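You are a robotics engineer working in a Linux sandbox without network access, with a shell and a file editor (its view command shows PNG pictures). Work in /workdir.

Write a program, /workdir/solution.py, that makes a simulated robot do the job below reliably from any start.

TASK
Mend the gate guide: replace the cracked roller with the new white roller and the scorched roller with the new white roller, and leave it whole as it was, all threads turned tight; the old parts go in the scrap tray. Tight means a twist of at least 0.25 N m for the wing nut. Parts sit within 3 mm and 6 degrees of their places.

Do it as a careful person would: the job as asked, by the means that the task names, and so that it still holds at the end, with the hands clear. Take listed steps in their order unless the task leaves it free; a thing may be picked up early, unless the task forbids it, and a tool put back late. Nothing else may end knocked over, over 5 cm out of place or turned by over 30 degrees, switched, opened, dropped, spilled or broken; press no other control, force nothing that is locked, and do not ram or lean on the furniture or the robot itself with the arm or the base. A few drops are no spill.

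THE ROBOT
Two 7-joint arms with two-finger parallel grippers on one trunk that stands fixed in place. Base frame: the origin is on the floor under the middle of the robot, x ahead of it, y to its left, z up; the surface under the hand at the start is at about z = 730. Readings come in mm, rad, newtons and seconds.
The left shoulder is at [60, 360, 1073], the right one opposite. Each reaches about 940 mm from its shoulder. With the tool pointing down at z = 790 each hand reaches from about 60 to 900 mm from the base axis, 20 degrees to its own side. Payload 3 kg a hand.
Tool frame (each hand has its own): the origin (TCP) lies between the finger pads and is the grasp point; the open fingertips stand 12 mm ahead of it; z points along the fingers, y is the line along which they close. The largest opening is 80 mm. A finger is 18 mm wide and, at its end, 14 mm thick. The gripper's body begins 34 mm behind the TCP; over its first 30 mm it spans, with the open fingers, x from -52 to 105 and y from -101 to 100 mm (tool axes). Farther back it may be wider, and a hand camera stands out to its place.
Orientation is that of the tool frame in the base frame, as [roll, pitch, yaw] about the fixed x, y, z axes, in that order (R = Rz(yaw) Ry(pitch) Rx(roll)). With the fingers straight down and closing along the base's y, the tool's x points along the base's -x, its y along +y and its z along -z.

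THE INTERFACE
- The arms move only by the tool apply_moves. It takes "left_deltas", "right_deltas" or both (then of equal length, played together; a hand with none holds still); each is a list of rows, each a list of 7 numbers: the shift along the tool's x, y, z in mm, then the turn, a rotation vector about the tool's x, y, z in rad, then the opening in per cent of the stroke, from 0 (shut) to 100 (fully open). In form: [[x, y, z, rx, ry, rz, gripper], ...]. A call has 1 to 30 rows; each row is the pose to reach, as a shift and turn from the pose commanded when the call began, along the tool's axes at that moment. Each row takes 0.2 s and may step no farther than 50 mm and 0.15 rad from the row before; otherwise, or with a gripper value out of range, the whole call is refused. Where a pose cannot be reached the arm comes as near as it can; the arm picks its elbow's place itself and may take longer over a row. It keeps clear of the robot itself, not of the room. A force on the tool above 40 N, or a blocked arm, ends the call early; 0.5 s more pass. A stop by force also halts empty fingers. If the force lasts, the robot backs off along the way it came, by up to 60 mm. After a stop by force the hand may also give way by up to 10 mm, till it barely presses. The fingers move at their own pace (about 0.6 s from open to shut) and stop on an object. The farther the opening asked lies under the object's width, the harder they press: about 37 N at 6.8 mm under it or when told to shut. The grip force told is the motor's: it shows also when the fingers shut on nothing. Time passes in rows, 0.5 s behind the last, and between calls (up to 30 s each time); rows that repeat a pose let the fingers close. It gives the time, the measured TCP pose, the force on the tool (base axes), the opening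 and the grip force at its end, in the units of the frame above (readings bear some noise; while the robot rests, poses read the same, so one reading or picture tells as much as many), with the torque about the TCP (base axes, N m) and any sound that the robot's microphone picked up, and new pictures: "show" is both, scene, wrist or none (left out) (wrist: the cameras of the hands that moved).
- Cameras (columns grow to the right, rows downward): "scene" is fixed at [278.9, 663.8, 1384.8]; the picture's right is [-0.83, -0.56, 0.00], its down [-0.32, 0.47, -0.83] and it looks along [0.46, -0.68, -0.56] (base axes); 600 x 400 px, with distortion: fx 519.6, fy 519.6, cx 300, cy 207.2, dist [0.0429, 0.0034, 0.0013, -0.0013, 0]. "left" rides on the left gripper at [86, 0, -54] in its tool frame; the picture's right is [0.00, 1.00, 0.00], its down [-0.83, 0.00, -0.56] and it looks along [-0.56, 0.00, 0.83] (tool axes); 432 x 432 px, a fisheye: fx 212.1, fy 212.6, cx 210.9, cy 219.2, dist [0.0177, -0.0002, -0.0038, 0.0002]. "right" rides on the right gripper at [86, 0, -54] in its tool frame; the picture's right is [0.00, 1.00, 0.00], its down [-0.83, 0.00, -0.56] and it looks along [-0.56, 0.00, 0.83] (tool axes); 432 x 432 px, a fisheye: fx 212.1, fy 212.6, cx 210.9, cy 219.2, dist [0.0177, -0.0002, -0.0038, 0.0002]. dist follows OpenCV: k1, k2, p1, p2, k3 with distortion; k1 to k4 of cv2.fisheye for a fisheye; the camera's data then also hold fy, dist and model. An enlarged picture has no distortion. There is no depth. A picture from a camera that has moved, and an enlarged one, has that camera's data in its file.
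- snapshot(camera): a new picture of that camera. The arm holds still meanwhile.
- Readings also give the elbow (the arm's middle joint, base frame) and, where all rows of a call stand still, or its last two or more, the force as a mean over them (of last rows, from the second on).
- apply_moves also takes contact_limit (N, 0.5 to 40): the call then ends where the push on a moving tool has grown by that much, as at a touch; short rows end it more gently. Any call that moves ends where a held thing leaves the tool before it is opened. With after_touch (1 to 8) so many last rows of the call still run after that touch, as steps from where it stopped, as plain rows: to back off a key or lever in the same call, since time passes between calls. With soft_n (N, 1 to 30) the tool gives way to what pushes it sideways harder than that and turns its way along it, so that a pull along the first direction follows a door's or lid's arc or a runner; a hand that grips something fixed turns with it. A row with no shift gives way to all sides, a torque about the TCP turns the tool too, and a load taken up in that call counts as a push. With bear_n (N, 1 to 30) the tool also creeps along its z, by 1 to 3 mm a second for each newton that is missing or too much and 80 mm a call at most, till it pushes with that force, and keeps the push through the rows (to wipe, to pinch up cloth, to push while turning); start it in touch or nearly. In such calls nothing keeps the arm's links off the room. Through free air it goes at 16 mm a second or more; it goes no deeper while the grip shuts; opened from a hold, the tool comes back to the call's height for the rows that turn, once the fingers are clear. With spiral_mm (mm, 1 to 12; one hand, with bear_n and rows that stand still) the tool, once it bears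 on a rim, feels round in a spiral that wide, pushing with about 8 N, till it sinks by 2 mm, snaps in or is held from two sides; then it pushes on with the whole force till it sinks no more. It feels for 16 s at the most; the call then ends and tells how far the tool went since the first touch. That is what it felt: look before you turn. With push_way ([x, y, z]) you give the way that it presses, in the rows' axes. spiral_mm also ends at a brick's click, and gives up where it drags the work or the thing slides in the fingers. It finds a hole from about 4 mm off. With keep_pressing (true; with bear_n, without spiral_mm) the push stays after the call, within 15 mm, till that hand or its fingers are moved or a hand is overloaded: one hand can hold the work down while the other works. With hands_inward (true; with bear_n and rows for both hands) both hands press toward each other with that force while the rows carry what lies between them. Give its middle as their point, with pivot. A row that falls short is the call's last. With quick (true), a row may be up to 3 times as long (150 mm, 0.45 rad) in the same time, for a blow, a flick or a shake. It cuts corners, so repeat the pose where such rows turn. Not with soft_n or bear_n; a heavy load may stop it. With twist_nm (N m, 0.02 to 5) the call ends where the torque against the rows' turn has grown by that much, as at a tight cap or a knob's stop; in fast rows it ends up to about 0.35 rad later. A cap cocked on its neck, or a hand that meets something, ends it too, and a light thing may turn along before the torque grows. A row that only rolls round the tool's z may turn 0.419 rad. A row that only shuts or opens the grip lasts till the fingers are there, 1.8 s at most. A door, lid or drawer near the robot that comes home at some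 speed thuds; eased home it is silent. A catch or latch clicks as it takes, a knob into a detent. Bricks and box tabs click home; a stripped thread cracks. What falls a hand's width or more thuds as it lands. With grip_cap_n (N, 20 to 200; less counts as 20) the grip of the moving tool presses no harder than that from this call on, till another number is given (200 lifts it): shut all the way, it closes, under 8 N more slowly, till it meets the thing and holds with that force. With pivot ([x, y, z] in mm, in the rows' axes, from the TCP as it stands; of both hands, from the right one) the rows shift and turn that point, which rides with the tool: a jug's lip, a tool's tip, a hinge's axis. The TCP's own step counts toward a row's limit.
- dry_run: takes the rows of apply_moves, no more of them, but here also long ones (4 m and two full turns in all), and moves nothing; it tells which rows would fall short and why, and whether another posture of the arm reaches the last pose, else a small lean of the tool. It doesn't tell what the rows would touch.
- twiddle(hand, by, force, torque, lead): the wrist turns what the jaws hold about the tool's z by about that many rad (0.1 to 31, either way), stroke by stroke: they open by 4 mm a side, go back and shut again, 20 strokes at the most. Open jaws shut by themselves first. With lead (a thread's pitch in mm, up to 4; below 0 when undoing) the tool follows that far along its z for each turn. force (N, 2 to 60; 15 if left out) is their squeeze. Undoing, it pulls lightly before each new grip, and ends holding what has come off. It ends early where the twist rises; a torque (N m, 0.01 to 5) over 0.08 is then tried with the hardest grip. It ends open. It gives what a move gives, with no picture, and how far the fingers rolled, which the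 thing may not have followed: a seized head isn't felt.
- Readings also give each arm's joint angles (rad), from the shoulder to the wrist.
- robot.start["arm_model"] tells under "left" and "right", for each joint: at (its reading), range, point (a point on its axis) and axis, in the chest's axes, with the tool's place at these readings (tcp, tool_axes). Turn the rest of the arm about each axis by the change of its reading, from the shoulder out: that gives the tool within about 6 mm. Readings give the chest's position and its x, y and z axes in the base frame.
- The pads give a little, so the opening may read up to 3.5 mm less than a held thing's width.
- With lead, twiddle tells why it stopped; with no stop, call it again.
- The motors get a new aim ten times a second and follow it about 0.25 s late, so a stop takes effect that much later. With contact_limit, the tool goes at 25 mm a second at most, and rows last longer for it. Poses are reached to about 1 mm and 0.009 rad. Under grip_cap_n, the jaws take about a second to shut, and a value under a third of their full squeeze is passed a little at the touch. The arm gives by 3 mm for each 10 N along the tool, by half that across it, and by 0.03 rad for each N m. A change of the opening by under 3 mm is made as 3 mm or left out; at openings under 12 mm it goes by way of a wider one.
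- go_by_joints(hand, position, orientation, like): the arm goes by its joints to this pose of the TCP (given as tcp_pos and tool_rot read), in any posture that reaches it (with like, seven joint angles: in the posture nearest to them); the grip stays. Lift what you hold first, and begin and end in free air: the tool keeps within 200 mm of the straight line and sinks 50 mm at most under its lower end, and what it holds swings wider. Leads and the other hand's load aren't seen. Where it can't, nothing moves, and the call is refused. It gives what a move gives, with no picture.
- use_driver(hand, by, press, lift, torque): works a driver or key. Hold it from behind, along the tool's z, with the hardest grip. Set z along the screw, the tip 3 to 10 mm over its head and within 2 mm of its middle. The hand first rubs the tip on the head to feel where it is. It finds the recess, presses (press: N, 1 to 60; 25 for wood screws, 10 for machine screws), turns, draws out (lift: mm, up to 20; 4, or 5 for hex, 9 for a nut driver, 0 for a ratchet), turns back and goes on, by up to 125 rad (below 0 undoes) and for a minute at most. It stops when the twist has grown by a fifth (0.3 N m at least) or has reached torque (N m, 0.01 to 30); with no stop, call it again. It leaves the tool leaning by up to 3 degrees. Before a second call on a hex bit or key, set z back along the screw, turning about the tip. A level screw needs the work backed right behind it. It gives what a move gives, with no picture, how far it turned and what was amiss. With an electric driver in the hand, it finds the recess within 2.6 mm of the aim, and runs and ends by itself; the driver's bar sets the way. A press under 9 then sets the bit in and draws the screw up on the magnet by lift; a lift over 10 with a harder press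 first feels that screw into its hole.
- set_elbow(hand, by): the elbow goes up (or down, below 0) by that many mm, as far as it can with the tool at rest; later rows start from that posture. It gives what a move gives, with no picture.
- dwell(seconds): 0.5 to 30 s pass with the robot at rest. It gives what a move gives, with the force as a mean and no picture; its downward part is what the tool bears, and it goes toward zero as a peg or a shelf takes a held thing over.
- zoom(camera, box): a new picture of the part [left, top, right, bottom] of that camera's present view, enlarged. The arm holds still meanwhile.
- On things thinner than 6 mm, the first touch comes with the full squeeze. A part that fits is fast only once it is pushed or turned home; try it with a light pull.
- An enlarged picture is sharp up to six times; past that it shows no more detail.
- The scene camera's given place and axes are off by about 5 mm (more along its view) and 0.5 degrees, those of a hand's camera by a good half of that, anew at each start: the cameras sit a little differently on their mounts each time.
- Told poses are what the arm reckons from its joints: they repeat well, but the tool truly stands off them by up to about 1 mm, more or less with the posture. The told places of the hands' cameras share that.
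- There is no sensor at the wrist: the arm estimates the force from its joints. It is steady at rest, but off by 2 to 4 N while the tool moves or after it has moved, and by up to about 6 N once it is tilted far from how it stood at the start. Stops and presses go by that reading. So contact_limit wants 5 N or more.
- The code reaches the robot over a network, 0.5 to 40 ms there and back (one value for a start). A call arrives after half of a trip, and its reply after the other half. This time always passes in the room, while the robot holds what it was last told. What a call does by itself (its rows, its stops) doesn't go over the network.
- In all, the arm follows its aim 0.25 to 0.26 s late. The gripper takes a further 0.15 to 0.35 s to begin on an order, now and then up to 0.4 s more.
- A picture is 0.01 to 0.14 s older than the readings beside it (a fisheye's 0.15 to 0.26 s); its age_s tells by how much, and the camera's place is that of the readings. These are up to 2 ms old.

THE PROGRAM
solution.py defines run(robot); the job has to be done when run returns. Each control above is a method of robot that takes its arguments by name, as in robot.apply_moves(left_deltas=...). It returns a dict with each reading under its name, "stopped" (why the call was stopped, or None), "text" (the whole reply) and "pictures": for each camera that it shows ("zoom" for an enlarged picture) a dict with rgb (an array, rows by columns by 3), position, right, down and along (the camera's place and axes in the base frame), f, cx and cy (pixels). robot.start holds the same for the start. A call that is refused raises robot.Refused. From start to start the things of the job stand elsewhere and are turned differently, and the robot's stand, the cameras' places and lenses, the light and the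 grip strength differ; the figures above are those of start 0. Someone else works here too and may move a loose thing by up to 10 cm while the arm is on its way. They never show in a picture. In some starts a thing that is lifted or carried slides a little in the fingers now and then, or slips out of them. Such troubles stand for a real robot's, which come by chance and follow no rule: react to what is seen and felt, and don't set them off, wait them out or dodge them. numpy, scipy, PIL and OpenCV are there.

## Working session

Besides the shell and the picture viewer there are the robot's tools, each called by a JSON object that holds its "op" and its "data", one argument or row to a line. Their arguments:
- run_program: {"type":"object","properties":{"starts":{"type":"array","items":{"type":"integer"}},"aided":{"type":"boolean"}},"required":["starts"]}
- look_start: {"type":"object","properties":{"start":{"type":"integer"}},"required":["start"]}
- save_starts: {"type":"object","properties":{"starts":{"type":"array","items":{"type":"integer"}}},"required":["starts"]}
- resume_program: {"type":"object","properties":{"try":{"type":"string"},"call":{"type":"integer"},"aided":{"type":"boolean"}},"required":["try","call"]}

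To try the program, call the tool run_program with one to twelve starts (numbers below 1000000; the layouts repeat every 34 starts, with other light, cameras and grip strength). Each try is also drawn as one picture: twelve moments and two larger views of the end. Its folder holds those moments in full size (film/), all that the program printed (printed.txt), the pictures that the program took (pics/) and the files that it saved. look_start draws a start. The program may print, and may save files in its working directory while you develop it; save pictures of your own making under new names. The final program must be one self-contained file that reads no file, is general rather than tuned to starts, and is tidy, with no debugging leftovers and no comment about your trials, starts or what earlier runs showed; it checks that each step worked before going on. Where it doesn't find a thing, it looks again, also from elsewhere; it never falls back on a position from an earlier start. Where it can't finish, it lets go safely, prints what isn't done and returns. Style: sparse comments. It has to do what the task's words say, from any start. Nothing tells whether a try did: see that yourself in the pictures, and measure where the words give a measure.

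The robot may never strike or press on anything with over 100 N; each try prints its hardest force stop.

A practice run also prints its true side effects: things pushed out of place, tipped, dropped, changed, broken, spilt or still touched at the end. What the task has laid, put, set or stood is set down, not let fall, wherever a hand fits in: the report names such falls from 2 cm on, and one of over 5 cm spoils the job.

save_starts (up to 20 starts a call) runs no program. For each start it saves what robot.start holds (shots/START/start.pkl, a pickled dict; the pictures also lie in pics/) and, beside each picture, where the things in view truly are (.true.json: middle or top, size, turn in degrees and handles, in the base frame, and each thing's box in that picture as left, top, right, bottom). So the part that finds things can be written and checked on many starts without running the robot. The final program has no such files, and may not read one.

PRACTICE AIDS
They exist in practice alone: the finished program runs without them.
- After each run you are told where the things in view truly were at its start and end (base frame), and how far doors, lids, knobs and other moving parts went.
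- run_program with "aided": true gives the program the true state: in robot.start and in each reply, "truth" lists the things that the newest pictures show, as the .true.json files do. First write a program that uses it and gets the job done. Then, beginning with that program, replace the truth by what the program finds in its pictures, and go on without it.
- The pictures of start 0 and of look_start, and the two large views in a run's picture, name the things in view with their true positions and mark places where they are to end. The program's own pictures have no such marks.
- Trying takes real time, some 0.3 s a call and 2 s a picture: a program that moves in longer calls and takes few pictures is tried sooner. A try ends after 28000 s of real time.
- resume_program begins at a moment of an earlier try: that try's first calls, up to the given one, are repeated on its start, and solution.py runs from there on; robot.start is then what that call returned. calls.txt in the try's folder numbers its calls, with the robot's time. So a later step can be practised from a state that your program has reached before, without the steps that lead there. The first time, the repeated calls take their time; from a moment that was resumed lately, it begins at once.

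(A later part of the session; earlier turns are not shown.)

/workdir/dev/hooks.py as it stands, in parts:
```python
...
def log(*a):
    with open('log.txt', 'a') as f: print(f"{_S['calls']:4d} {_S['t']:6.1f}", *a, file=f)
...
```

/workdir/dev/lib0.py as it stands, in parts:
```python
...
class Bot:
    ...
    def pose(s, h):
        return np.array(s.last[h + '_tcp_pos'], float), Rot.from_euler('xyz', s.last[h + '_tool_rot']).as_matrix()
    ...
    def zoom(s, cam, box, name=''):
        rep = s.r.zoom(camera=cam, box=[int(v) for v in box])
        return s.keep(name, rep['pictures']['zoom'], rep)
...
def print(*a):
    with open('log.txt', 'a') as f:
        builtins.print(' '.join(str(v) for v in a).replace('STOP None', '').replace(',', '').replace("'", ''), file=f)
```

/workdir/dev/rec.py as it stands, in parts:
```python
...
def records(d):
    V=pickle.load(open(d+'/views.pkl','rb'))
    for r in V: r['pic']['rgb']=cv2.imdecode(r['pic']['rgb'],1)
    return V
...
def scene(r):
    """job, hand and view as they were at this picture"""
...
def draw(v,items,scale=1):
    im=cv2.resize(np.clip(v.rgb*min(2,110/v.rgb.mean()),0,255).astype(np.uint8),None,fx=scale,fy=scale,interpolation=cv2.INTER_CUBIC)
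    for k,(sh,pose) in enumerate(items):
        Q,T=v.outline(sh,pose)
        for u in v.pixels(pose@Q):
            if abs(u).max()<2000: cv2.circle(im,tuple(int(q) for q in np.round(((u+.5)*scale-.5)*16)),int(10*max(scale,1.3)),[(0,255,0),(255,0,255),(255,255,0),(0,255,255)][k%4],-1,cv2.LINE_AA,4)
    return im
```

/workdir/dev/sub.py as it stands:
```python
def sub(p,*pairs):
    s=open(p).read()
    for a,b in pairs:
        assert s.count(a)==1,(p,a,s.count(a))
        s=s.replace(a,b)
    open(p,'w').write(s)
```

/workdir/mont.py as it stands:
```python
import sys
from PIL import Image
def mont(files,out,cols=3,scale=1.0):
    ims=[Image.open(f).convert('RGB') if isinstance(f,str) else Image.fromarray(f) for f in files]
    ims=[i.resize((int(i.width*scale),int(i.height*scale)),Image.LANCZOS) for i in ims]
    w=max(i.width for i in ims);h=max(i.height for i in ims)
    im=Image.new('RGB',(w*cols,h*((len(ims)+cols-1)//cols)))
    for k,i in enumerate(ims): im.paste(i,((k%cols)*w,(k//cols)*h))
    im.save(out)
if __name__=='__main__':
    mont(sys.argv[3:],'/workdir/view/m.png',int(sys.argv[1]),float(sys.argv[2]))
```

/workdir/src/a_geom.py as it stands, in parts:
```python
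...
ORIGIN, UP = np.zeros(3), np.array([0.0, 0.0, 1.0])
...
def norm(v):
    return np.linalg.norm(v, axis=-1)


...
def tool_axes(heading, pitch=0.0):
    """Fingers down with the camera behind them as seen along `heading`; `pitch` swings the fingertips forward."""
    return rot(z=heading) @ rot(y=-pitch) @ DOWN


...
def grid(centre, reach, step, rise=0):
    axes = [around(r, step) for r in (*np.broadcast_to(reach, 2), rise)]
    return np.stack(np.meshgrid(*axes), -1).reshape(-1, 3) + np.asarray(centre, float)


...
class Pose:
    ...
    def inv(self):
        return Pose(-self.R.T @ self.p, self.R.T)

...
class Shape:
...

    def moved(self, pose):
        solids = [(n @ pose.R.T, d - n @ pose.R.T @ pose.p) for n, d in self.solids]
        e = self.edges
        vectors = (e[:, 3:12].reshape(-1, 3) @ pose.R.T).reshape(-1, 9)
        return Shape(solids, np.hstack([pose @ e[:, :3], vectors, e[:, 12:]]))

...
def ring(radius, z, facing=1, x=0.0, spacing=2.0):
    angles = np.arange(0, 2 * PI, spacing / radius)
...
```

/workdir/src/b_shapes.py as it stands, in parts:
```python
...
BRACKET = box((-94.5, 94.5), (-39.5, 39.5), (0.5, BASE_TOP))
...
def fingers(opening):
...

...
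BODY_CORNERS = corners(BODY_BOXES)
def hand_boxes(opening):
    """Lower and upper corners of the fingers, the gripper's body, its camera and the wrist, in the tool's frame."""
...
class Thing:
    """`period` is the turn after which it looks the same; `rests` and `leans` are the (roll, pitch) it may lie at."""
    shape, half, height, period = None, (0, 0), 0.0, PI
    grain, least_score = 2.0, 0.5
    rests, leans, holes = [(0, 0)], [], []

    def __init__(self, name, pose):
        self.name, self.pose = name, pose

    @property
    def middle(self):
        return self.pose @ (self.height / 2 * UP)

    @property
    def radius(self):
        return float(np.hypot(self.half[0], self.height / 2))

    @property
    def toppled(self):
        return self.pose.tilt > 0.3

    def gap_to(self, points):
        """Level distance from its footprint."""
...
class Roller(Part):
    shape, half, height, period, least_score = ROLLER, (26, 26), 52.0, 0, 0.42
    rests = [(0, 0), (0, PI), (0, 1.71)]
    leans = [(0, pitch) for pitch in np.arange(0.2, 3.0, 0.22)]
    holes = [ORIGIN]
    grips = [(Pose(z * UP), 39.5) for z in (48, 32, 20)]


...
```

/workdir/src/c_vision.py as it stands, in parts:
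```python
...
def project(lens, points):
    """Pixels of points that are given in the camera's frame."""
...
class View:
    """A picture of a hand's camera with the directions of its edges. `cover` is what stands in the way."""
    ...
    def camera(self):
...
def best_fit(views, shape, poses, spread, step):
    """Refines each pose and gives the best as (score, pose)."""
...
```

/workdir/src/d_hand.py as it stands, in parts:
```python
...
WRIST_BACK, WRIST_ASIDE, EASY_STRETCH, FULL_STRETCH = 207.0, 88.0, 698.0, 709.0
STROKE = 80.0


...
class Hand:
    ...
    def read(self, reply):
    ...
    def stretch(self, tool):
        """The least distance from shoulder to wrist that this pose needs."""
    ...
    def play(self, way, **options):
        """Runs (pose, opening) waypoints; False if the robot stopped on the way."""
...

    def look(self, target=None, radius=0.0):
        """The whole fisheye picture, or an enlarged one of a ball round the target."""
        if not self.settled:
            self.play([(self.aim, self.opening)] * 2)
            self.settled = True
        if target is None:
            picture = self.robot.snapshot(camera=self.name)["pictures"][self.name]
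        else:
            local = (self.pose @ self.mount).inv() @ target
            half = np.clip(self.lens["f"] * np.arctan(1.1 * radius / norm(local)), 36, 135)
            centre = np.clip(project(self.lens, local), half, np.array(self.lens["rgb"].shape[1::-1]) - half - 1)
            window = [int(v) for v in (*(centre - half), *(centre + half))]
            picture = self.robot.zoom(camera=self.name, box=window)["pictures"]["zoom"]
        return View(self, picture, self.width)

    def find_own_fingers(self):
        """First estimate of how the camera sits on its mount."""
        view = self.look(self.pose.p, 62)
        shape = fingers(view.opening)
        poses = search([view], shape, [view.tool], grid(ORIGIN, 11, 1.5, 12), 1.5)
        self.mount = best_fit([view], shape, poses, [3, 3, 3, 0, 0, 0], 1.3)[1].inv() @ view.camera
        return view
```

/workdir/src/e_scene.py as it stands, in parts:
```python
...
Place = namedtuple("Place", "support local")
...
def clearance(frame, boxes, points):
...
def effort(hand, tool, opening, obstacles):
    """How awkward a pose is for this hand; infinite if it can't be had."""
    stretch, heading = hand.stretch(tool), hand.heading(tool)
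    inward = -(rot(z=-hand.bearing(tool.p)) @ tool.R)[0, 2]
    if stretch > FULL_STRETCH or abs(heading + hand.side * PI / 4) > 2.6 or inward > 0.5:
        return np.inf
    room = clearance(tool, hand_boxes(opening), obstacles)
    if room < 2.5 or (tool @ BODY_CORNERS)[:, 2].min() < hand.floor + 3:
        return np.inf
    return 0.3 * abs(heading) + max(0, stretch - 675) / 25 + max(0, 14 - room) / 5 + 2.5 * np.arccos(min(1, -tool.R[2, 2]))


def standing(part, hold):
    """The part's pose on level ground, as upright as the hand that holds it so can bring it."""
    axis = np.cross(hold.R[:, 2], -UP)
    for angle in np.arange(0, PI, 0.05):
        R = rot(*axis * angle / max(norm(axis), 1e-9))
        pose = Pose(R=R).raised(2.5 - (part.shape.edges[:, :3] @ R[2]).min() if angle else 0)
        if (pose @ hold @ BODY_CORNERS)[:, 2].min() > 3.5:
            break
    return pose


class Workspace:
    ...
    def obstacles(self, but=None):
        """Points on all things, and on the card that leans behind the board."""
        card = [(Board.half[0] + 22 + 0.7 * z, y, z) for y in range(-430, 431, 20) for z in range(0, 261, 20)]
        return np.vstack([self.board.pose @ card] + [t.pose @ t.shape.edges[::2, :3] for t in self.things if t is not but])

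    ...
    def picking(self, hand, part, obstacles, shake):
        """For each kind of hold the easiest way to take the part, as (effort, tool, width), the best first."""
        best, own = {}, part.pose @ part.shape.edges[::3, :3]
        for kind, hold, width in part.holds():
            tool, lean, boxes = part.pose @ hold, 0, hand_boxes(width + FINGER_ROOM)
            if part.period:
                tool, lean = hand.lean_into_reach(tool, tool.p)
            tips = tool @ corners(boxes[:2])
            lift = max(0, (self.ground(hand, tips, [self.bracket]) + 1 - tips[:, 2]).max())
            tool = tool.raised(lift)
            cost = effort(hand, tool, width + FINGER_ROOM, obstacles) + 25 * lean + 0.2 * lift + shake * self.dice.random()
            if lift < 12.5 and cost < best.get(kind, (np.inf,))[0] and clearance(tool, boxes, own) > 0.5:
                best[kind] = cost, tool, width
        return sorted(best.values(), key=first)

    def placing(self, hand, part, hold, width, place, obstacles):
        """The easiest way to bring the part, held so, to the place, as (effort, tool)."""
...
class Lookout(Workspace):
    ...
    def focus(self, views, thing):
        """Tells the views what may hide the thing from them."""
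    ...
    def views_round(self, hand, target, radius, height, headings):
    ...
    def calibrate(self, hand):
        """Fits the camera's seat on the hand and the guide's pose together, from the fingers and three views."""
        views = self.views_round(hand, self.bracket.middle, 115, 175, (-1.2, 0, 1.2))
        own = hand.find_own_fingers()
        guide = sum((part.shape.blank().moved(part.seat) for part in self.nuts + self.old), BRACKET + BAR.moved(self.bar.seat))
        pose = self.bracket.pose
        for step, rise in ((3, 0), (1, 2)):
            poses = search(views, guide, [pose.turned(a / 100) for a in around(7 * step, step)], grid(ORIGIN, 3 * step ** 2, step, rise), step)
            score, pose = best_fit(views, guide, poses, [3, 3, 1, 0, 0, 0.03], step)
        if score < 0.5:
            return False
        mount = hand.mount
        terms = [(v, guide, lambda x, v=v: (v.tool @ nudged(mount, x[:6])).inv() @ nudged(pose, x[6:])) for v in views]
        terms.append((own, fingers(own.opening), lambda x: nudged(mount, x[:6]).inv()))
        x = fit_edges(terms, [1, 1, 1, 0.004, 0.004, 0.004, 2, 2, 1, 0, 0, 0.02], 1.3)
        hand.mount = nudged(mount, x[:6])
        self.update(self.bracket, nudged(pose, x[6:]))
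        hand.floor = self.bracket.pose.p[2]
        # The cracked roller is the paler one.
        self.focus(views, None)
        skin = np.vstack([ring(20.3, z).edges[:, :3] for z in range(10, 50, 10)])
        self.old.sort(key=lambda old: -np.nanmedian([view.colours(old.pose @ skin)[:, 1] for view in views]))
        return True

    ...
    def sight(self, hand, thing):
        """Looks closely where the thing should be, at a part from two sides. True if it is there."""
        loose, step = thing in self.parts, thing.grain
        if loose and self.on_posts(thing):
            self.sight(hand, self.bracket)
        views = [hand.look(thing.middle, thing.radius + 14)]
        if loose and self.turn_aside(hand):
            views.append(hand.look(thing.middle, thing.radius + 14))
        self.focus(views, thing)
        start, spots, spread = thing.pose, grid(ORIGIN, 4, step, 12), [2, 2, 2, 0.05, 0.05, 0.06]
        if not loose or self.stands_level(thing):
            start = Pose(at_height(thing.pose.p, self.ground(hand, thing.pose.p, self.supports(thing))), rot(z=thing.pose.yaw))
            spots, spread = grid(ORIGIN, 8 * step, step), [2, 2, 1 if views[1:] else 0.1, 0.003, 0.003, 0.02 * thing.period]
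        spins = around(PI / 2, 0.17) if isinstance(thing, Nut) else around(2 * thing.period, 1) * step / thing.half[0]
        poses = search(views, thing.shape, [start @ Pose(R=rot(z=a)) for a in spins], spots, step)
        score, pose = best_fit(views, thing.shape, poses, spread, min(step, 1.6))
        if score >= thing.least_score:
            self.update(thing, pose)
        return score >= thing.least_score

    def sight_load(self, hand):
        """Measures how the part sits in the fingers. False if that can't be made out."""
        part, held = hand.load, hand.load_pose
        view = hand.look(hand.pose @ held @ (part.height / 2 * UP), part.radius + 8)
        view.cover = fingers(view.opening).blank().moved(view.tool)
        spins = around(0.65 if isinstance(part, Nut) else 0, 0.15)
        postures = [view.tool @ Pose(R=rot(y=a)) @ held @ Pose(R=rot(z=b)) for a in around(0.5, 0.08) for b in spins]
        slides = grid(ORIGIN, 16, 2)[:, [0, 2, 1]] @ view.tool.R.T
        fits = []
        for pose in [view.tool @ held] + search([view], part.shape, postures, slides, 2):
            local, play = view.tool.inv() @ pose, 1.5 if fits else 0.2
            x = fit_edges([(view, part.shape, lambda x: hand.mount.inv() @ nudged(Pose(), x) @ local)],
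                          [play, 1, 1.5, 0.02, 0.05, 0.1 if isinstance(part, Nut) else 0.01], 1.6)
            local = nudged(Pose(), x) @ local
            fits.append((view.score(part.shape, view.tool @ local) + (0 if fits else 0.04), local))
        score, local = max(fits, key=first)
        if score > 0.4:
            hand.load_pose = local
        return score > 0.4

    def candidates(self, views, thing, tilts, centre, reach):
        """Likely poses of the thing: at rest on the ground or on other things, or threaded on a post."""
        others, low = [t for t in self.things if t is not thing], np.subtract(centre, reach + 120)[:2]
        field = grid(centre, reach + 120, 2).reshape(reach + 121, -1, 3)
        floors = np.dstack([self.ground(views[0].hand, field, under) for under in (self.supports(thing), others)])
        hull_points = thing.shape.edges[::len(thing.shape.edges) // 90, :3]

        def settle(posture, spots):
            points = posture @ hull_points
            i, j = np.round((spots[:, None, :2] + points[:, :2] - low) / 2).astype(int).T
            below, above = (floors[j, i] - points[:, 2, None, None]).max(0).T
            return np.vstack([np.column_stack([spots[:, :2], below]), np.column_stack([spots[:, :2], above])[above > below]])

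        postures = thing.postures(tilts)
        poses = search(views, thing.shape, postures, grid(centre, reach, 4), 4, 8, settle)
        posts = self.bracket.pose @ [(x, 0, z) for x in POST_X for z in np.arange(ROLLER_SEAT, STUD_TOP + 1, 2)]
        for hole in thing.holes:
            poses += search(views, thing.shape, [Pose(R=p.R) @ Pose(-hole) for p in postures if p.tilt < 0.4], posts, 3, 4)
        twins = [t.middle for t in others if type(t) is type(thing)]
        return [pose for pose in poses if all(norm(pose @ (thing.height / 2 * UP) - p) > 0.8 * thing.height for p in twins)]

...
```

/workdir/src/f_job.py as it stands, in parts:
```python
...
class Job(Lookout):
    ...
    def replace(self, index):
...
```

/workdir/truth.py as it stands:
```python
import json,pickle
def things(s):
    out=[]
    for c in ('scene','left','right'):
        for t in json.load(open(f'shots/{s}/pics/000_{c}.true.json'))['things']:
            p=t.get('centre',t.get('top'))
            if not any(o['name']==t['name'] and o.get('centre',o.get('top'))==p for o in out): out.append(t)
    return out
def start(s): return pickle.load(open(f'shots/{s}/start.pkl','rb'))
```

```bash
cd /workdir && cat > lg.sh <<'E'
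#!/bin/bash
# lg.sh run start from to
awk -v a=${3:-0} -v b=${4:-99999} '$1>=a && $1<=b' /workdir/runs/$1_start$2/log.txt | sed -e 's/  */ /g; s/\[ /[/g; s/ \]/]/g; s/; the commanded pose .*//; s/apply_moves //; s/true yaw/ty/; s/the force on the tool changed by as much as was asked/F/; s/the torque grew by the amount asked/T/; s/ (\(right\|left\) hand)//' | cut -c1-${W:-170}
E
for s in 7 4; do W=230 ./lg.sh 018 $s | grep -A3 "OFFSET\|calib" | grep -v "^--\|STEP\|unscrew\|brack v"; ./lg.sh 018 $s | grep " load " | cut -c1-90; done
```

```text
 12 28.6 calib v5 left True 0.79 [-0.3 -0.1 7.1] [0.05, -0.17, -0.0] -52.0 bracket [788.5 -67.8 795.] yaw -87.1 tilt 0.0 | ERR [0.5 0.2 1.] ty -87.0 tilt 0
 20 45.8 calib v9 right True 0.76 [0.9 -1.1 -4.7] [0.07, -0.48, 0.0] -52.0 bracket [788.4 -67.8 793.7] yaw -86.9 tilt 0.0 | ERR [0.4 0.2 -0.3] ty -87.0 tilt 0
 207 433.1 OFFSET
 209 437.7 ! stopped in row 10: F
 210 439.0 lower short 53.4 off [0.2 -0.7 53.4] w 39.2 stretch 665 white roller
 211 444.9 ! the left tool went since the first touch: [-1.2, -1.9, -14.8] | stopped in row 3: it sank and bears again, or is held from two sides
 284 560.5 OFFSET
 286 564.9 ! stopped in row 10: F
 287 566.2 lower short 54.5 off [0.9 0.2 54.5] w 39.2 stretch 670 white roller
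 288 573.1 ! the right tool went since the first touch: [2.4, 2.7, -54.1] | stopped in row 3: it sank and bears again, or is held from two sides
 332 633.6 OFFSET
 334 637.3 lower short 3.7 off [-0.5 0.3 3.7] w 20.0 stretch 710 wing nut
 335 642.8 ! the right tool went since the first touch: [-3.2, -0.3, -3.1] | stopped in row 3: it sank and bears again, or is held from two sides
 336 644.1 FEEL short 0.7 off [-0.7 -0.7 0.7] w 20.0
 407 784.9 OFFSET
 409 788.5 ! stopped in row 3: F
 410 789.8 lower short 5.3 off [0.2 0.5 5.3] w 20.0 stretch 690 wing nut
 411 796.8 ! the right tool went since the first touch: [1.3, -3.5, -4.5] | stopped in row 3: it sank and bears again, or is held from two sides
 77 181.0 load v16 True 0.64 w 20.0 slid [-0. -0.7 -0.4] [0. 0.1 -0.1] wing nut [649. -17.
 142 322.4 load v25 True 0.61 w 20.0 slid [-0. -0.6 -0.7] [0.3 -1.3 -0.2] wing nut [584.8 
 163 355.6 load v31 True 0.80 w 32.0 slid [1. 0.1 -0.1] [-0.2 -0.3 0.] bridge bar [633.5 1
 186 400.1 load v38 True 0.68 w 39.2 slid [-0.1 0.1 0.2] [0.4 -0.9 -0.] old roller [784.9 
 207 433.1 load v44 True 0.77 w 39.2 slid [-0.1 -0. 0.2] [-0. -0.3 0.] white roller [784.1
 216 449.8 load v46 True 0.77 w 39.2 slid [0.5 0.1 -0.2] [0.1 -8.2 0.] white roller [786.6
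 219 452.1 load v48 True 0.72 w 39.2 slid [-0. 0.1 -0.2] [0.3 0.4 0.] white roller [784.7 
 242 495.3 load v56 True 0.64 w 39.6 slid [-0. 0.3 -0.4] [-0.3 -0.9 0.1] old roller [777.2
 263 528.9 load v61 True 0.76 w 39.2 slid [-0. -0.2 -0.1] [-0.4 -1.1 -0.] white roller [75
 284 560.5 load v67 True 0.72 w 39.2 slid [-0. 0.4 -0.4] [-0.3 -1. 0.] white roller [791.1
 310 603.7 load v74 True 0.80 w 32.0 slid [0.8 -0.3 0.4] [-0. -0.5 0.1] bridge bar [789.1 
 332 633.6 load v81 True 0.62 w 20.4 slid [-0.1 -0.7 -1.2] [-1.1 -1.9 0.3] wing nut [785.6
 407 784.9 load v94 True 0.58 w 20.0 slid [-0. -0.1 -1.] [-1. -2.1 -0.5] wing nut [790.4 -
 12 30.4 calib v5 left True 0.79 [-3.8 1. 3.] [0.17, -0.38, -0.03] -52.0 bracket [676.8 -144.8 794.5] yaw -72.2 tilt 0.0 | ERR [-0.2 0.2 0.5] ty -72.0 tilt 0
 20 47.6 calib v9 right True 0.78 [1.9 -1.5 0.7] [-0.25, -0.27, 0.03] -52.0 bracket [675.4 -145.9 794.8] yaw -72.3 tilt 0.0 | ERR [-1.6 -0.9 0.8] ty -72.0 tilt 0
 213 463.9 OFFSET
 215 468.5 ! stopped in row 10: F
 216 469.8 lower short 53.1 off [0.7 -0.5 53.1] w 39.0 stretch 480 white roller
 217 479.0 ! the right tool went since the first touch: [4.0, -2.3, -53.9] | stopped in row 3: it sank and bears again, or is held from two sides
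 262 558.6 OFFSET
 264 562.2 ! stopped in row 4: F
 265 563.6 lower short 77.3 off [0.1 0.7 77.3] w 39.0 stretch 505 white roller
 266 567.2 ! the right tool went since the first touch: [0.0, 1.5, -22.3] | stopped in row 3: it sank and bears again, or is held from two sides
 340 671.4 OFFSET
 342 675.2 ! stopped in row 4: F
 343 676.5 lower short 4.2 off [0.5 0.4 4.2] w 20.0 stretch 572 wing nut
 344 685.5 ! the right tool went since the first touch: [-2.7, 1.7, -4.6] | stopped in row 3: it sank and bears again, or is held from two sides
 413 835.9 OFFSET
 415 840.3 ! stopped in row 5: F
 416 841.6 lower short -0.3 off [0.4 -1.1 -0.4] w 19.8 stretch 567 wing nut
 79 190.0 load v16 True 0.60 w 20.0 slid [-0. 0.6 -0.8] [0.1 1.3 -0.3] wing nut [626.1 29.
 147 347.1 load v25 True 0.67 w 19.8 slid [-0. 0.3 -1.3] [0. -1.5 0.1] wing nut [567.3 -23
 168 381.2 load v31 True 0.75 w 32.0 slid [-0. 0. -0.8] [-0.2 -0.6 0.2] bridge bar [565.9 
 191 427.1 load v38 True 0.74 w 39.0 slid [0. -0.1 0.7] [-0.2 -0.5 -0.] old roller [785.7 
 213 463.9 load v44 True 0.80 w 39.0 slid [-1.6 0.5 0.8] [-0.2 0.8 0.] white roller [659.5
 240 522.7 load v52 True 0.71 w 39.0 slid [-0.1 0.4 -0.2] [-0.7 -1.1 0.1] old roller [794.
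 262 558.6 load v58 True 0.81 w 39.0 slid [-1.2 -0.7 0.3] [0.1 -0.4 -0.] white roller [691
 271 571.9 load v60 True 0.81 w 39.0 slid [-0.1 0.1 -0.] [0. 0.2 -0.] white roller [689.3 
 294 609.2 load v67 True 0.74 w 31.7 slid [0.1 -0. 0.1] [0.1 -0.3 0.] bridge bar [673.4 -1
 302 619.8 load v69 True 0.76 w 31.7 slid [0.1 -0. -0.1] [0.1 -0. 0.] bridge bar [673.1 -1
 310 630.7 load v71 True 0.76 w 31.7 slid [0.1 0. -0.] [0. -0.1 -0.] bridge bar [674.5 -14
 318 640.6 load v73 True 0.75 w 31.7 slid [0.1 -0.1 -0.1] [0. -0.1 0.] bridge bar [673.1 -
 340 671.4 load v80 True 0.60 w 20.0 slid [-0. -0.2 -0.9] [-0.2 -1.5 -0.4] wing nut [658. 
 413 835.9 load v93 True 0.59 w 20.0 slid [-0. 0. -1.1] [-0.6 -1.3 0.4] wing nut [688.7 -1
```

```bash
cd /workdir && ./lg.sh 018 4 280 330; echo; ./lg.sh 018 7 207 222;  ./lg.sh 018 7 247 280 | grep -v lower
```

```text
 280 585.0 sight v63 right True 0.85 white roller [689.8 -196.1 794.5] yaw 30.5 tilt 0.8 | ERR [-1.2 -1.1 0.5] ty 152.0 tilt 0
 280 585.0 STEP put the bar back cpu 39
 285 591.1 sight v65 right True 0.88 bridge bar [566.4 189.7 747.3] yaw -71.8 tilt 0.0 | ERR [-0.6 -0.3 0.3] ty -72.0 tilt 0
 285 591.1 pick right bridge bar 31.8 [566.4 189.7 755.8] [0. 0. 108.2] stretch 668 cost 0.9 to bracket
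 288 599.3 lower short 1.0 off [0.1 -0.1 1.] w 53.8 stretch 668 None
 292 606.8 brack v66 right True 0.58 bracket [674.6 -146.9 794.8] yaw -72.2 tilt 0.0 | ERR [-0.4 -1.9 0.8] ty -72.0 tilt 0
 294 609.2 load v67 True 0.74 w 31.7 slid [0.1 -0. 0.1] [0.1 -0.3 0.] bridge bar [673.4 -147.7 872.7] yaw -72.3 tilt 0.5 | ERR [-0.6 -0.7 -0.3] ty -72.0 tilt 0
 296 612.6 ! stopped in row 6: F
 297 613.9 lower short 13.6 off [0. -0.1 13.6] w 31.7 stretch 563 bridge bar
 300 617.4 brack v68 right True 0.58 bracket [674.7 -147.1 794.8] yaw -72.1 tilt 0.0 | ERR [-0.3 -2.1 0.8] ty -72.0 tilt 0
 302 619.8 load v69 True 0.76 w 31.7 slid [0.1 -0. -0.1] [0.1 -0. 0.] bridge bar [673.1 -147.8 873.] yaw -72.3 tilt 0.2 | ERR [-0.9 -0.8 -0.] ty -72.0 tilt 0
 304 623.5 ! stopped in row 7: F
 305 624.8 lower short 6.4 off [0.1 0.2 6.4] w 31.7 stretch 563 bridge bar
 308 628.3 brack v70 right True 0.58 bracket [674.5 -147.2 794.8] yaw -72.3 tilt 0.0 | ERR [-0.5 -2.2 0.8] ty -72.0 tilt 0
 310 630.7 load v71 True 0.76 w 31.7 slid [0.1 0. -0.] [0. -0.1 -0.] bridge bar [674.5 -148.6 873.6] yaw -72.3 tilt 0.2 | ERR [-0.5 -0.6 -0.4] ty -72.0 tilt 0
 312 633.7 ! stopped in row 4: F
 313 635.0 lower short 23.1 off [-0.3 0. 23.1] w 31.7 stretch 563 bridge bar
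 316 638.3 brack v72 right True 0.59 bracket [674.4 -147.1 794.8] yaw -72.0 tilt 0.0 | ERR [-0.6 -2.1 0.8] ty -72.0 tilt 0
 318 640.6 load v73 True 0.75 w 31.7 slid [0.1 -0.1 -0.1] [0. -0.1 0.] bridge bar [673.1 -147.7 873.1] yaw -72.3 tilt 0.3 | ERR [0.1 -0.7 0.1] ty -72.0 tilt 0
 320 644.7 lower short -0.8 off [0.6 -0.2 -0.8] w 31.7 stretch 563 bridge bar
 323 648.2 brack v74 right True 0.83 bracket [674.6 -146.4 794.8] yaw -72.0 tilt 0.0 | ERR [-0.4 -1.4 0.8] ty -72.0 tilt 0
 327 650.8 sight v76 right True 0.78 bridge bar [673.5 -145.7 827.2] yaw -72.1 tilt 2.3 | ERR [-0.5 -0.7 0.2] ty -72.0 tilt 0
 327 650.8 STEP screw the first wing nut tight cpu 42

 207 433.1 load v44 True 0.77 w 39.2 slid [-0.1 -0. 0.2] [-0. -0.3 0.] white roller [784.1 -14.3 894.8] yaw 2.9 tilt 0.3 | ERR [0.1 -0.3 0.8] ty 133.0 tilt 0
 207 433.1 OFFSET
 209 437.7 ! stopped in row 10: F
 210 439.0 lower short 53.4 off [0.2 -0.7 53.4] w 39.2 stretch 665 white roller
 211 444.9 ! the left tool went since the first touch: [-1.2, -1.9, -14.8] | stopped in row 3: it sank and bears again, or is held from two sides
 212 446.2 FEEL short 38.7 off [-2.8 0.9 38.7] w 39.2
 215 449.8 brack v45 left True 0.74 bracket [787.4 -66. 795.] yaw -87.2 tilt 0.0 | ERR [-0.6 1. 1.] ty -87.0 tilt 0
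 216 449.8 load v46 True 0.77 w 39.2 slid [0.5 0.1 -0.2] [0.1 -8.2 0.] white roller [786.6 -14.7 896.] yaw 3.0 tilt 8.0 | ERR [0.6 0.3 1.] ty 134.0 tilt 8
 218 452.1 brack v47 left True 0.80 bracket [787.5 -66.3 795.] yaw -87.1 tilt 0.0 | ERR [-0.5 0.7 1.] ty -87.0 tilt 0
 219 452.1 load v48 True 0.72 w 39.2 slid [-0. 0.1 -0.2] [0.3 0.4 0.] white roller [784.7 -13.7 895.6] yaw 2.7 tilt 0.3 | ERR [-0.3 0.3 1.6] ty 134.0 tilt 0
 221 459.1 lower short -0.2 off [0.1 -0.1 -0.2] w 39.2 stretch 690 white roller
 250 505.6 sight v58 left True 0.74 old roller [777.7 218.2 772.9] yaw 4.2 tilt 0.1 | ERR [-0.3 -0.8 0.9] ty 5.0 tilt 0
 256 516.0 sight v60 right True 0.88 white roller [761.9 -305.9 768.6] yaw -2.0 tilt 0.1 | ERR [-0.1 0.1 0.6] ty -114.0 tilt 0
 256 516.0 pick right white roller 39.5 [761.8 -306. 790.6] [-0.1 -4.1 -2.] stretch 607 cost 2.6 to bracket
 263 528.9 load v61 True 0.76 w 39.2 slid [-0. -0.2 -0.1] [-0.4 -1.1 -0.] white roller [758.1 -301.3 828.4] yaw -2.0 tilt 1.2 | ERR [0.1 0.7 0.4] ty -114.0 tilt 0
 271 539.0 sight v63 right True 0.88 white roller [757.9 -301.1 768.4] yaw -2.0 tilt 0.1 | ERR [-0.1 0.9 0.4] ty -114.0 tilt 0
 276 545.6 sight v65 right True 0.88 white roller [757.9 -301.2 768.3] yaw -2.0 tilt 0.0 | ERR [-0.1 0.8 0.3] ty -114.0 tilt 0
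 276 545.6 pick right white roller 39.5 [757.9 -301.2 790.3] [-0.1 -4. -2.] stretch 604 cost 2.6 to bracket
```

```bash
cd /workdir && ./lg.sh 018 7 256 266; cat > dev/t_o.py <<'E'
exec(open('/workdir/dev/rec.py').read())
V=records('runs/018_start7')
j,h,v=scene(V[61]);part=h.load;pl=Place(j.bracket,part.seat);ob=j.obstacles(part)
print(j.placing(h,part,h.load_pose.inv(),h.width,pl,ob)[0], part.seat.p)
V=records('runs/018_start4')
ims=[]
for k in (66,67):
    j,h,v=scene(V[k]);j.focus([v],j.bracket)
    s,p=best_fit([v],BRACKET,[j.bracket.pose],[2,2,.1,.003,.003,.06],1)
    print(s,p.p,j.bracket.pose.p)
    ims.append(draw(v,[(BRACKET,p)],700/v.rgb.shape[0]))
cv2.imwrite('view/m.png',np.hstack(ims)[...,::-1])
E
python3 dev/t_o.py
```

```text
 256 516.0 sight v60 right True 0.88 white roller [761.9 -305.9 768.6] yaw -2.0 tilt 0.1 | ERR [-0.1 0.1 0.6] ty -114.0 tilt 0
 256 516.0 pick right white roller 39.5 [761.8 -306. 790.6] [-0.1 -4.1 -2.] stretch 607 cost 2.6 to bracket
 259 524.2 lower short -0.7 off [0.3 -0. -0.7] w 62.0 stretch 607 None
 263 528.9 load v61 True 0.76 w 39.2 slid [-0. -0.2 -0.1] [-0.4 -1.1 -0.] white roller [758.1 -301.3 828.4] yaw -2.0 tilt 1.2 | ERR [0.1 0.7 0.4] ty -114.0 tilt 0
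 265 533.3 lower short 0.9 off [-0. 0.2 0.9] w 39.2 stretch 609 white roller
inf [52.  0. 26.]
0.578172016824115 [ 674.5 -147.   742.8] [ 673.7 -146.6  742.8]
0.8419338872786541 [ 674.7 -147.1  742.8] [ 674.6 -146.9  742.8]
```

View /workdir/view/m.png

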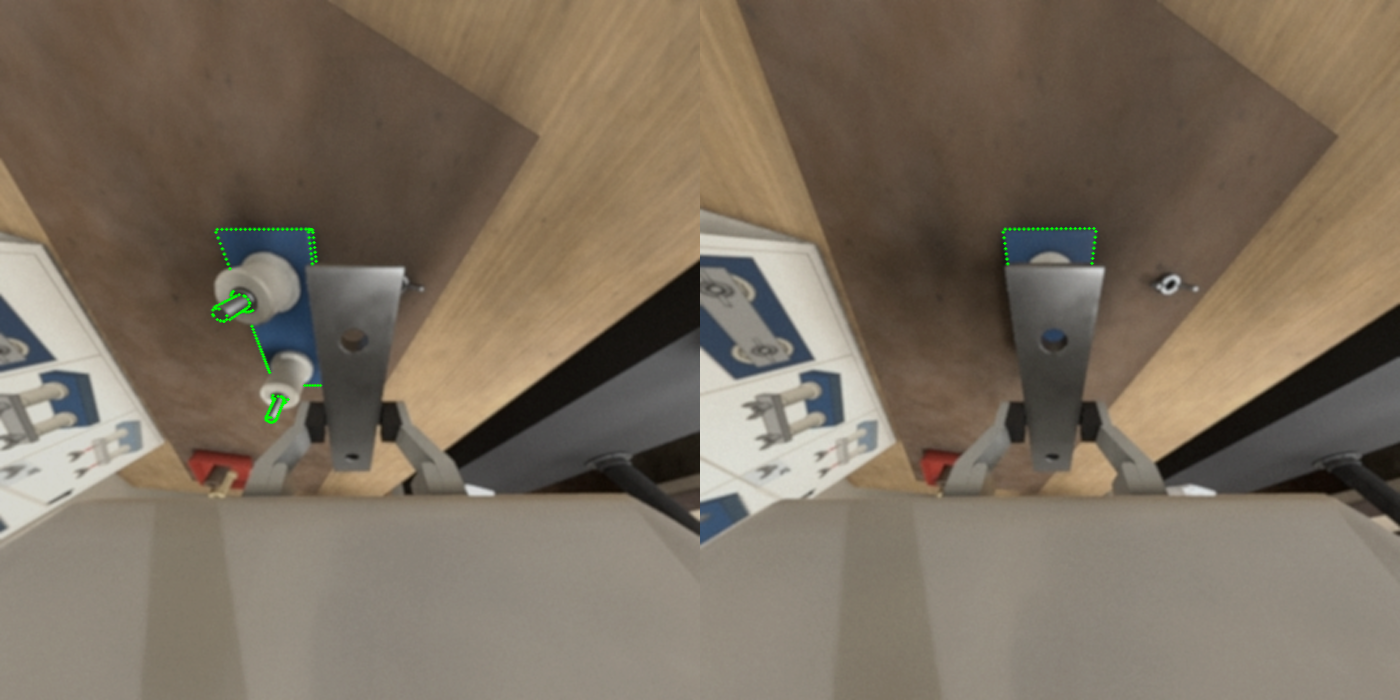

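```bash
cd /workdir && grep -n zoom runs/018_start4/calls.txt | head -2; cat > dev/t_o.py <<'E'
exec(open('/workdir/dev/rec.py').read())
import re
V=records('runs/018_start4')
L={r['hand']:r['pic'] for r in V[:2]}
for k in (2,5,10,11,16,66,67):
    j,h,v=scene(V[k]);lens=L[h.name];p=V[k]['pic']
    who=V[k]['who']
    if 'sight_load' in who: t,rad=v.tool@h.load_pose@(h.load.height/2*UP),h.load.radius+8
    elif 'find_own_fingers' in who: t,rad=v.tool.p,62
    elif 'views_round' in who: t,rad=j.bracket.middle,115
    else: th=j.bracket if k in(10,66) else j.nuts[0];t,rad=th.middle,th.radius+14
    local=v.camera.inv()@t;half=np.clip(lens["f"] * np.arctan(1.1 * rad / norm(local)), 36, 135)
    c=np.clip(project(lens,local),half,432-half-1);box_=[int(q) for q in (*(c-half),*(c+half))]
    K=np.array([[lens['f'],0,lens['cx']],[0,lens['fy'],lens['cy']],[0,0,1]])
    cs=np.array([[[box_[a],box_[b]] for a in (0,2) for b in (1,3)]],float)
    u=cv2.fisheye.undistortPoints(cs,K,np.array(lens['dist'],float))[0]
    print(k,box_,p['rgb'].shape,'range',np.round([-p['cx']/p['f'],(432-p['cx'])/p['f'],-p['cy']/p['f'],(432-p['cy'])/p['f']],2).tolist(),'corners',u.round(2).tolist())
V=records('runs/018_start7')
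j,h,v=scene(V[60]);part=min(j.new,key=lambda t:norm(t.middle-v.tool.p));pl=Place(j.bracket,part.seat);ob=j.obstacles(part)
for pitch in (0,.06,.07,.08,.14):
  for dz in (0,-.7,-1.5):
    hold=Pose((48+dz)*UP,tool_axes(0,pitch));c,t=j.placing(h,part,hold,39.5,pl,ob)
    print(pitch,dz,round(c,2),h.stretch(t).round(),clearance(t,hand_boxes(61.5),ob).round(1),end=' | ')
  print()
E
python3 dev/t_o.py
```

```text
7:7 23.6 s zoom
9:9 27.0 s zoom
2 [104, 72, 343, 311] (432, 432, 3) range [-0.67, 0.88, -1.0, 0.55] corners [[-0.67, -0.91], [-0.59, 0.5], [0.88, -0.98], [0.77, 0.53]]
5 [85, 180, 336, 431] (432, 432, 3) range [-2.14, 2.15, -2.14, 2.15] corners [[-0.68, -0.21], [-1.12, 1.88], [0.67, -0.21], [1.11, 1.88]]
10 [75, 5, 345, 275] (432, 432, 3) range [-2.14, 2.15, -2.14, 2.15] corners [[-1.29, -2.03], [-0.76, 0.31], [1.26, -2.01], [0.75, 0.31]]
11 [140, 172, 278, 310] (432, 432, 3) range [-0.36, 0.36, -0.24, 0.48] corners [[-0.35, -0.23], [-0.37, 0.47], [0.33, -0.23], [0.35, 0.47]]
16 [137, 230, 290, 383] (432, 432, 3) range [-0.47, 0.5, 0.05, 1.02] corners [[-0.36, 0.05], [-0.46, 1.01], [0.39, 0.05], [0.49, 1.02]]
66 [0, 76, 269, 345] (432, 432, 3) range [-2.14, 2.15, -2.14, 2.15] corners [[-2.03, -1.38], [-1.87, 1.11], [0.33, -0.81], [0.32, 0.69]]
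67 [78, 158, 348, 428] (432, 432, 3) range [-2.14, 2.15, -2.14, 2.15] corners [[-0.74, -0.34], [-1.2, 1.87], [0.77, -0.34], [1.26, 1.91]]
0 0 2.64 684.0 2.6 | 0 -0.7 inf 684.0 2.0 | 0 -1.5 inf 684.0 1.2 | 
0.06 0 2.4 672.0 2.7 | 0.06 -0.7 inf 677.0 1.9 | 0.06 -1.5 inf 677.0 1.1 | 
0.07 0 2.42 670.0 2.7 | 0.07 -0.7 inf 676.0 1.8 | 0.07 -1.5 inf 676.0 1.0 | 
0.08 0 2.45 668.0 2.8 | 0.08 -0.7 inf 674.0 1.8 | 0.08 -1.5 inf 675.0 1.0 | 
0.14 0 2.56 657.0 2.9 | 0.14 -0.7 inf 668.0 1.8 | 0.14 -1.5 inf 668.0 1.0 | 
```

```bash
cd /workdir && cat > /tmp/e.py <<'E'
import sys; sys.path.insert(0,'/workdir/dev')
from sub import sub
s=open('src/d_hand.py').read()
a=s.index('    def look(self');b=s.index('    def find_own_fingers')
s=s[:a]+'''    def look(self, points=None, margin=0.0):
        """An enlarged picture of the points and a margin round them, or else the whole fisheye picture."""
        if not self.settled:
            self.play([(self.aim, self.opening)] * 2)
            self.settled = True
        if points is not None:
            local = (self.pose @ self.mount).inv() @ np.atleast_2d(points)
            depth = np.maximum(local[:, 2:], 20)
            flat, border = local[:, :2] / depth, margin * norm(local)[:, None] / depth ** 2
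            low, high = np.clip([(flat - border).min(0), (flat + border).max(0)], -ZOOM_FIELD, ZOOM_FIELD)
            half = max(0.17, (high - low).max() / 2)
            if half < 1.1:
                centre = np.clip((low + high) / 2, half - ZOOM_FIELD, ZOOM_FIELD - half)
                uv = np.sort(project(self.lens, grid([*centre, 1], half, half)[[0, 2, 6, 8]]), 0)
                reply = self.robot.zoom(camera=self.name, box=[int(v) for v in (*uv[1], *(uv[2] + 1))])
                return View(self, reply["pictures"]["zoom"], self.width)
        return View(self, self.robot.snapshot(camera=self.name)["pictures"][self.name], self.width)

'''+s[b:]
open('src/d_hand.py','w').write(s)
sub('src/d_hand.py',("STROKE = 80.0\n","STROKE, ZOOM_FIELD = 80.0, 1.3\n"),
('''        view = self.look(self.pose.p, 62)
        shape = fingers(view.opening)
''','''        shape = fingers(self.width)
        view = self.look(self.pose @ shape.points, 12)
'''))
sub('src/a_geom.py',('''    def moved(self, pose):''','''    @property
    def points(self):
        return self.edges[:, :3]

    def moved(self, pose):'''))
sub('src/b_shapes.py',("for z in (48, 32, 20)","for z in (49.5, 32, 20)"),
('''    @property
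    def radius(self):''','''    @property
    def points(self):
        return self.pose @ self.shape.points

    @property
    def radius(self):'''))
s=open('src/e_scene.py').read()
s=s.replace("hand.look(thing.middle, thing.radius + 14)","hand.look(thing.points, 12)")
open('src/e_scene.py','w').write(s)
sub('src/e_scene.py',
("hand.look(hand.pose @ held @ (part.height / 2 * UP), part.radius + 8)","hand.look(hand.pose @ held @ part.shape.points, 10)"),
("part.shape.edges[:, :3] @ R[2]","part.shape.points @ R[2]"),
("t.pose @ t.shape.edges[::2, :3]","t.points[::2]"),
("part.pose @ part.shape.edges[::3, :3]","part.points[::3]"),
("ring(20.3, z).edges[:, :3]","ring(20.3, z).points"),
("thing.shape.edges[::len(thing.shape.edges) // 90, :3]","thing.shape.points[::len(thing.shape.points) // 90]"),
("    if room < 2.5 or (tool @ BODY_CORNERS)[:, 2].min() < hand.floor + 3:","    if min(room, (tool @ BODY_CORNERS)[:, 2].min() - hand.floor) < (0 if hand.load else 2.5):"),
("self.views_round(hand, self.bracket.middle, 115, 175","self.views_round(hand, self.bracket.middle, 130, 175"))
E
python3 /tmp/e.py; ./build.sh dev; python3 - <<'E'
exec(open('/workdir/dev/rec.py').read())
for h in (0.17,0.3,0.73,1.05): print(grid([.1,.2,1],h,h)[[0,2,6,8]].round(2).tolist())
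E
```

```text
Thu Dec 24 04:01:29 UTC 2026
[[-0.07, 0.03, 1.0], [0.27, 0.03, 1.0], [-0.07, 0.37, 1.0], [0.27, 0.37, 1.0]]
[[-0.2, -0.1, 1.0], [0.4, -0.1, 1.0], [-0.2, 0.5, 1.0], [0.4, 0.5, 1.0]]
[[-0.63, -0.53, 1.0], [0.83, -0.53, 1.0], [-0.63, 0.93, 1.0], [0.83, 0.93, 1.0]]
[[-0.95, -0.85, 1.0], [1.15, -0.85, 1.0], [-0.95, 1.25, 1.0], [1.15, 1.25, 1.0]]
```

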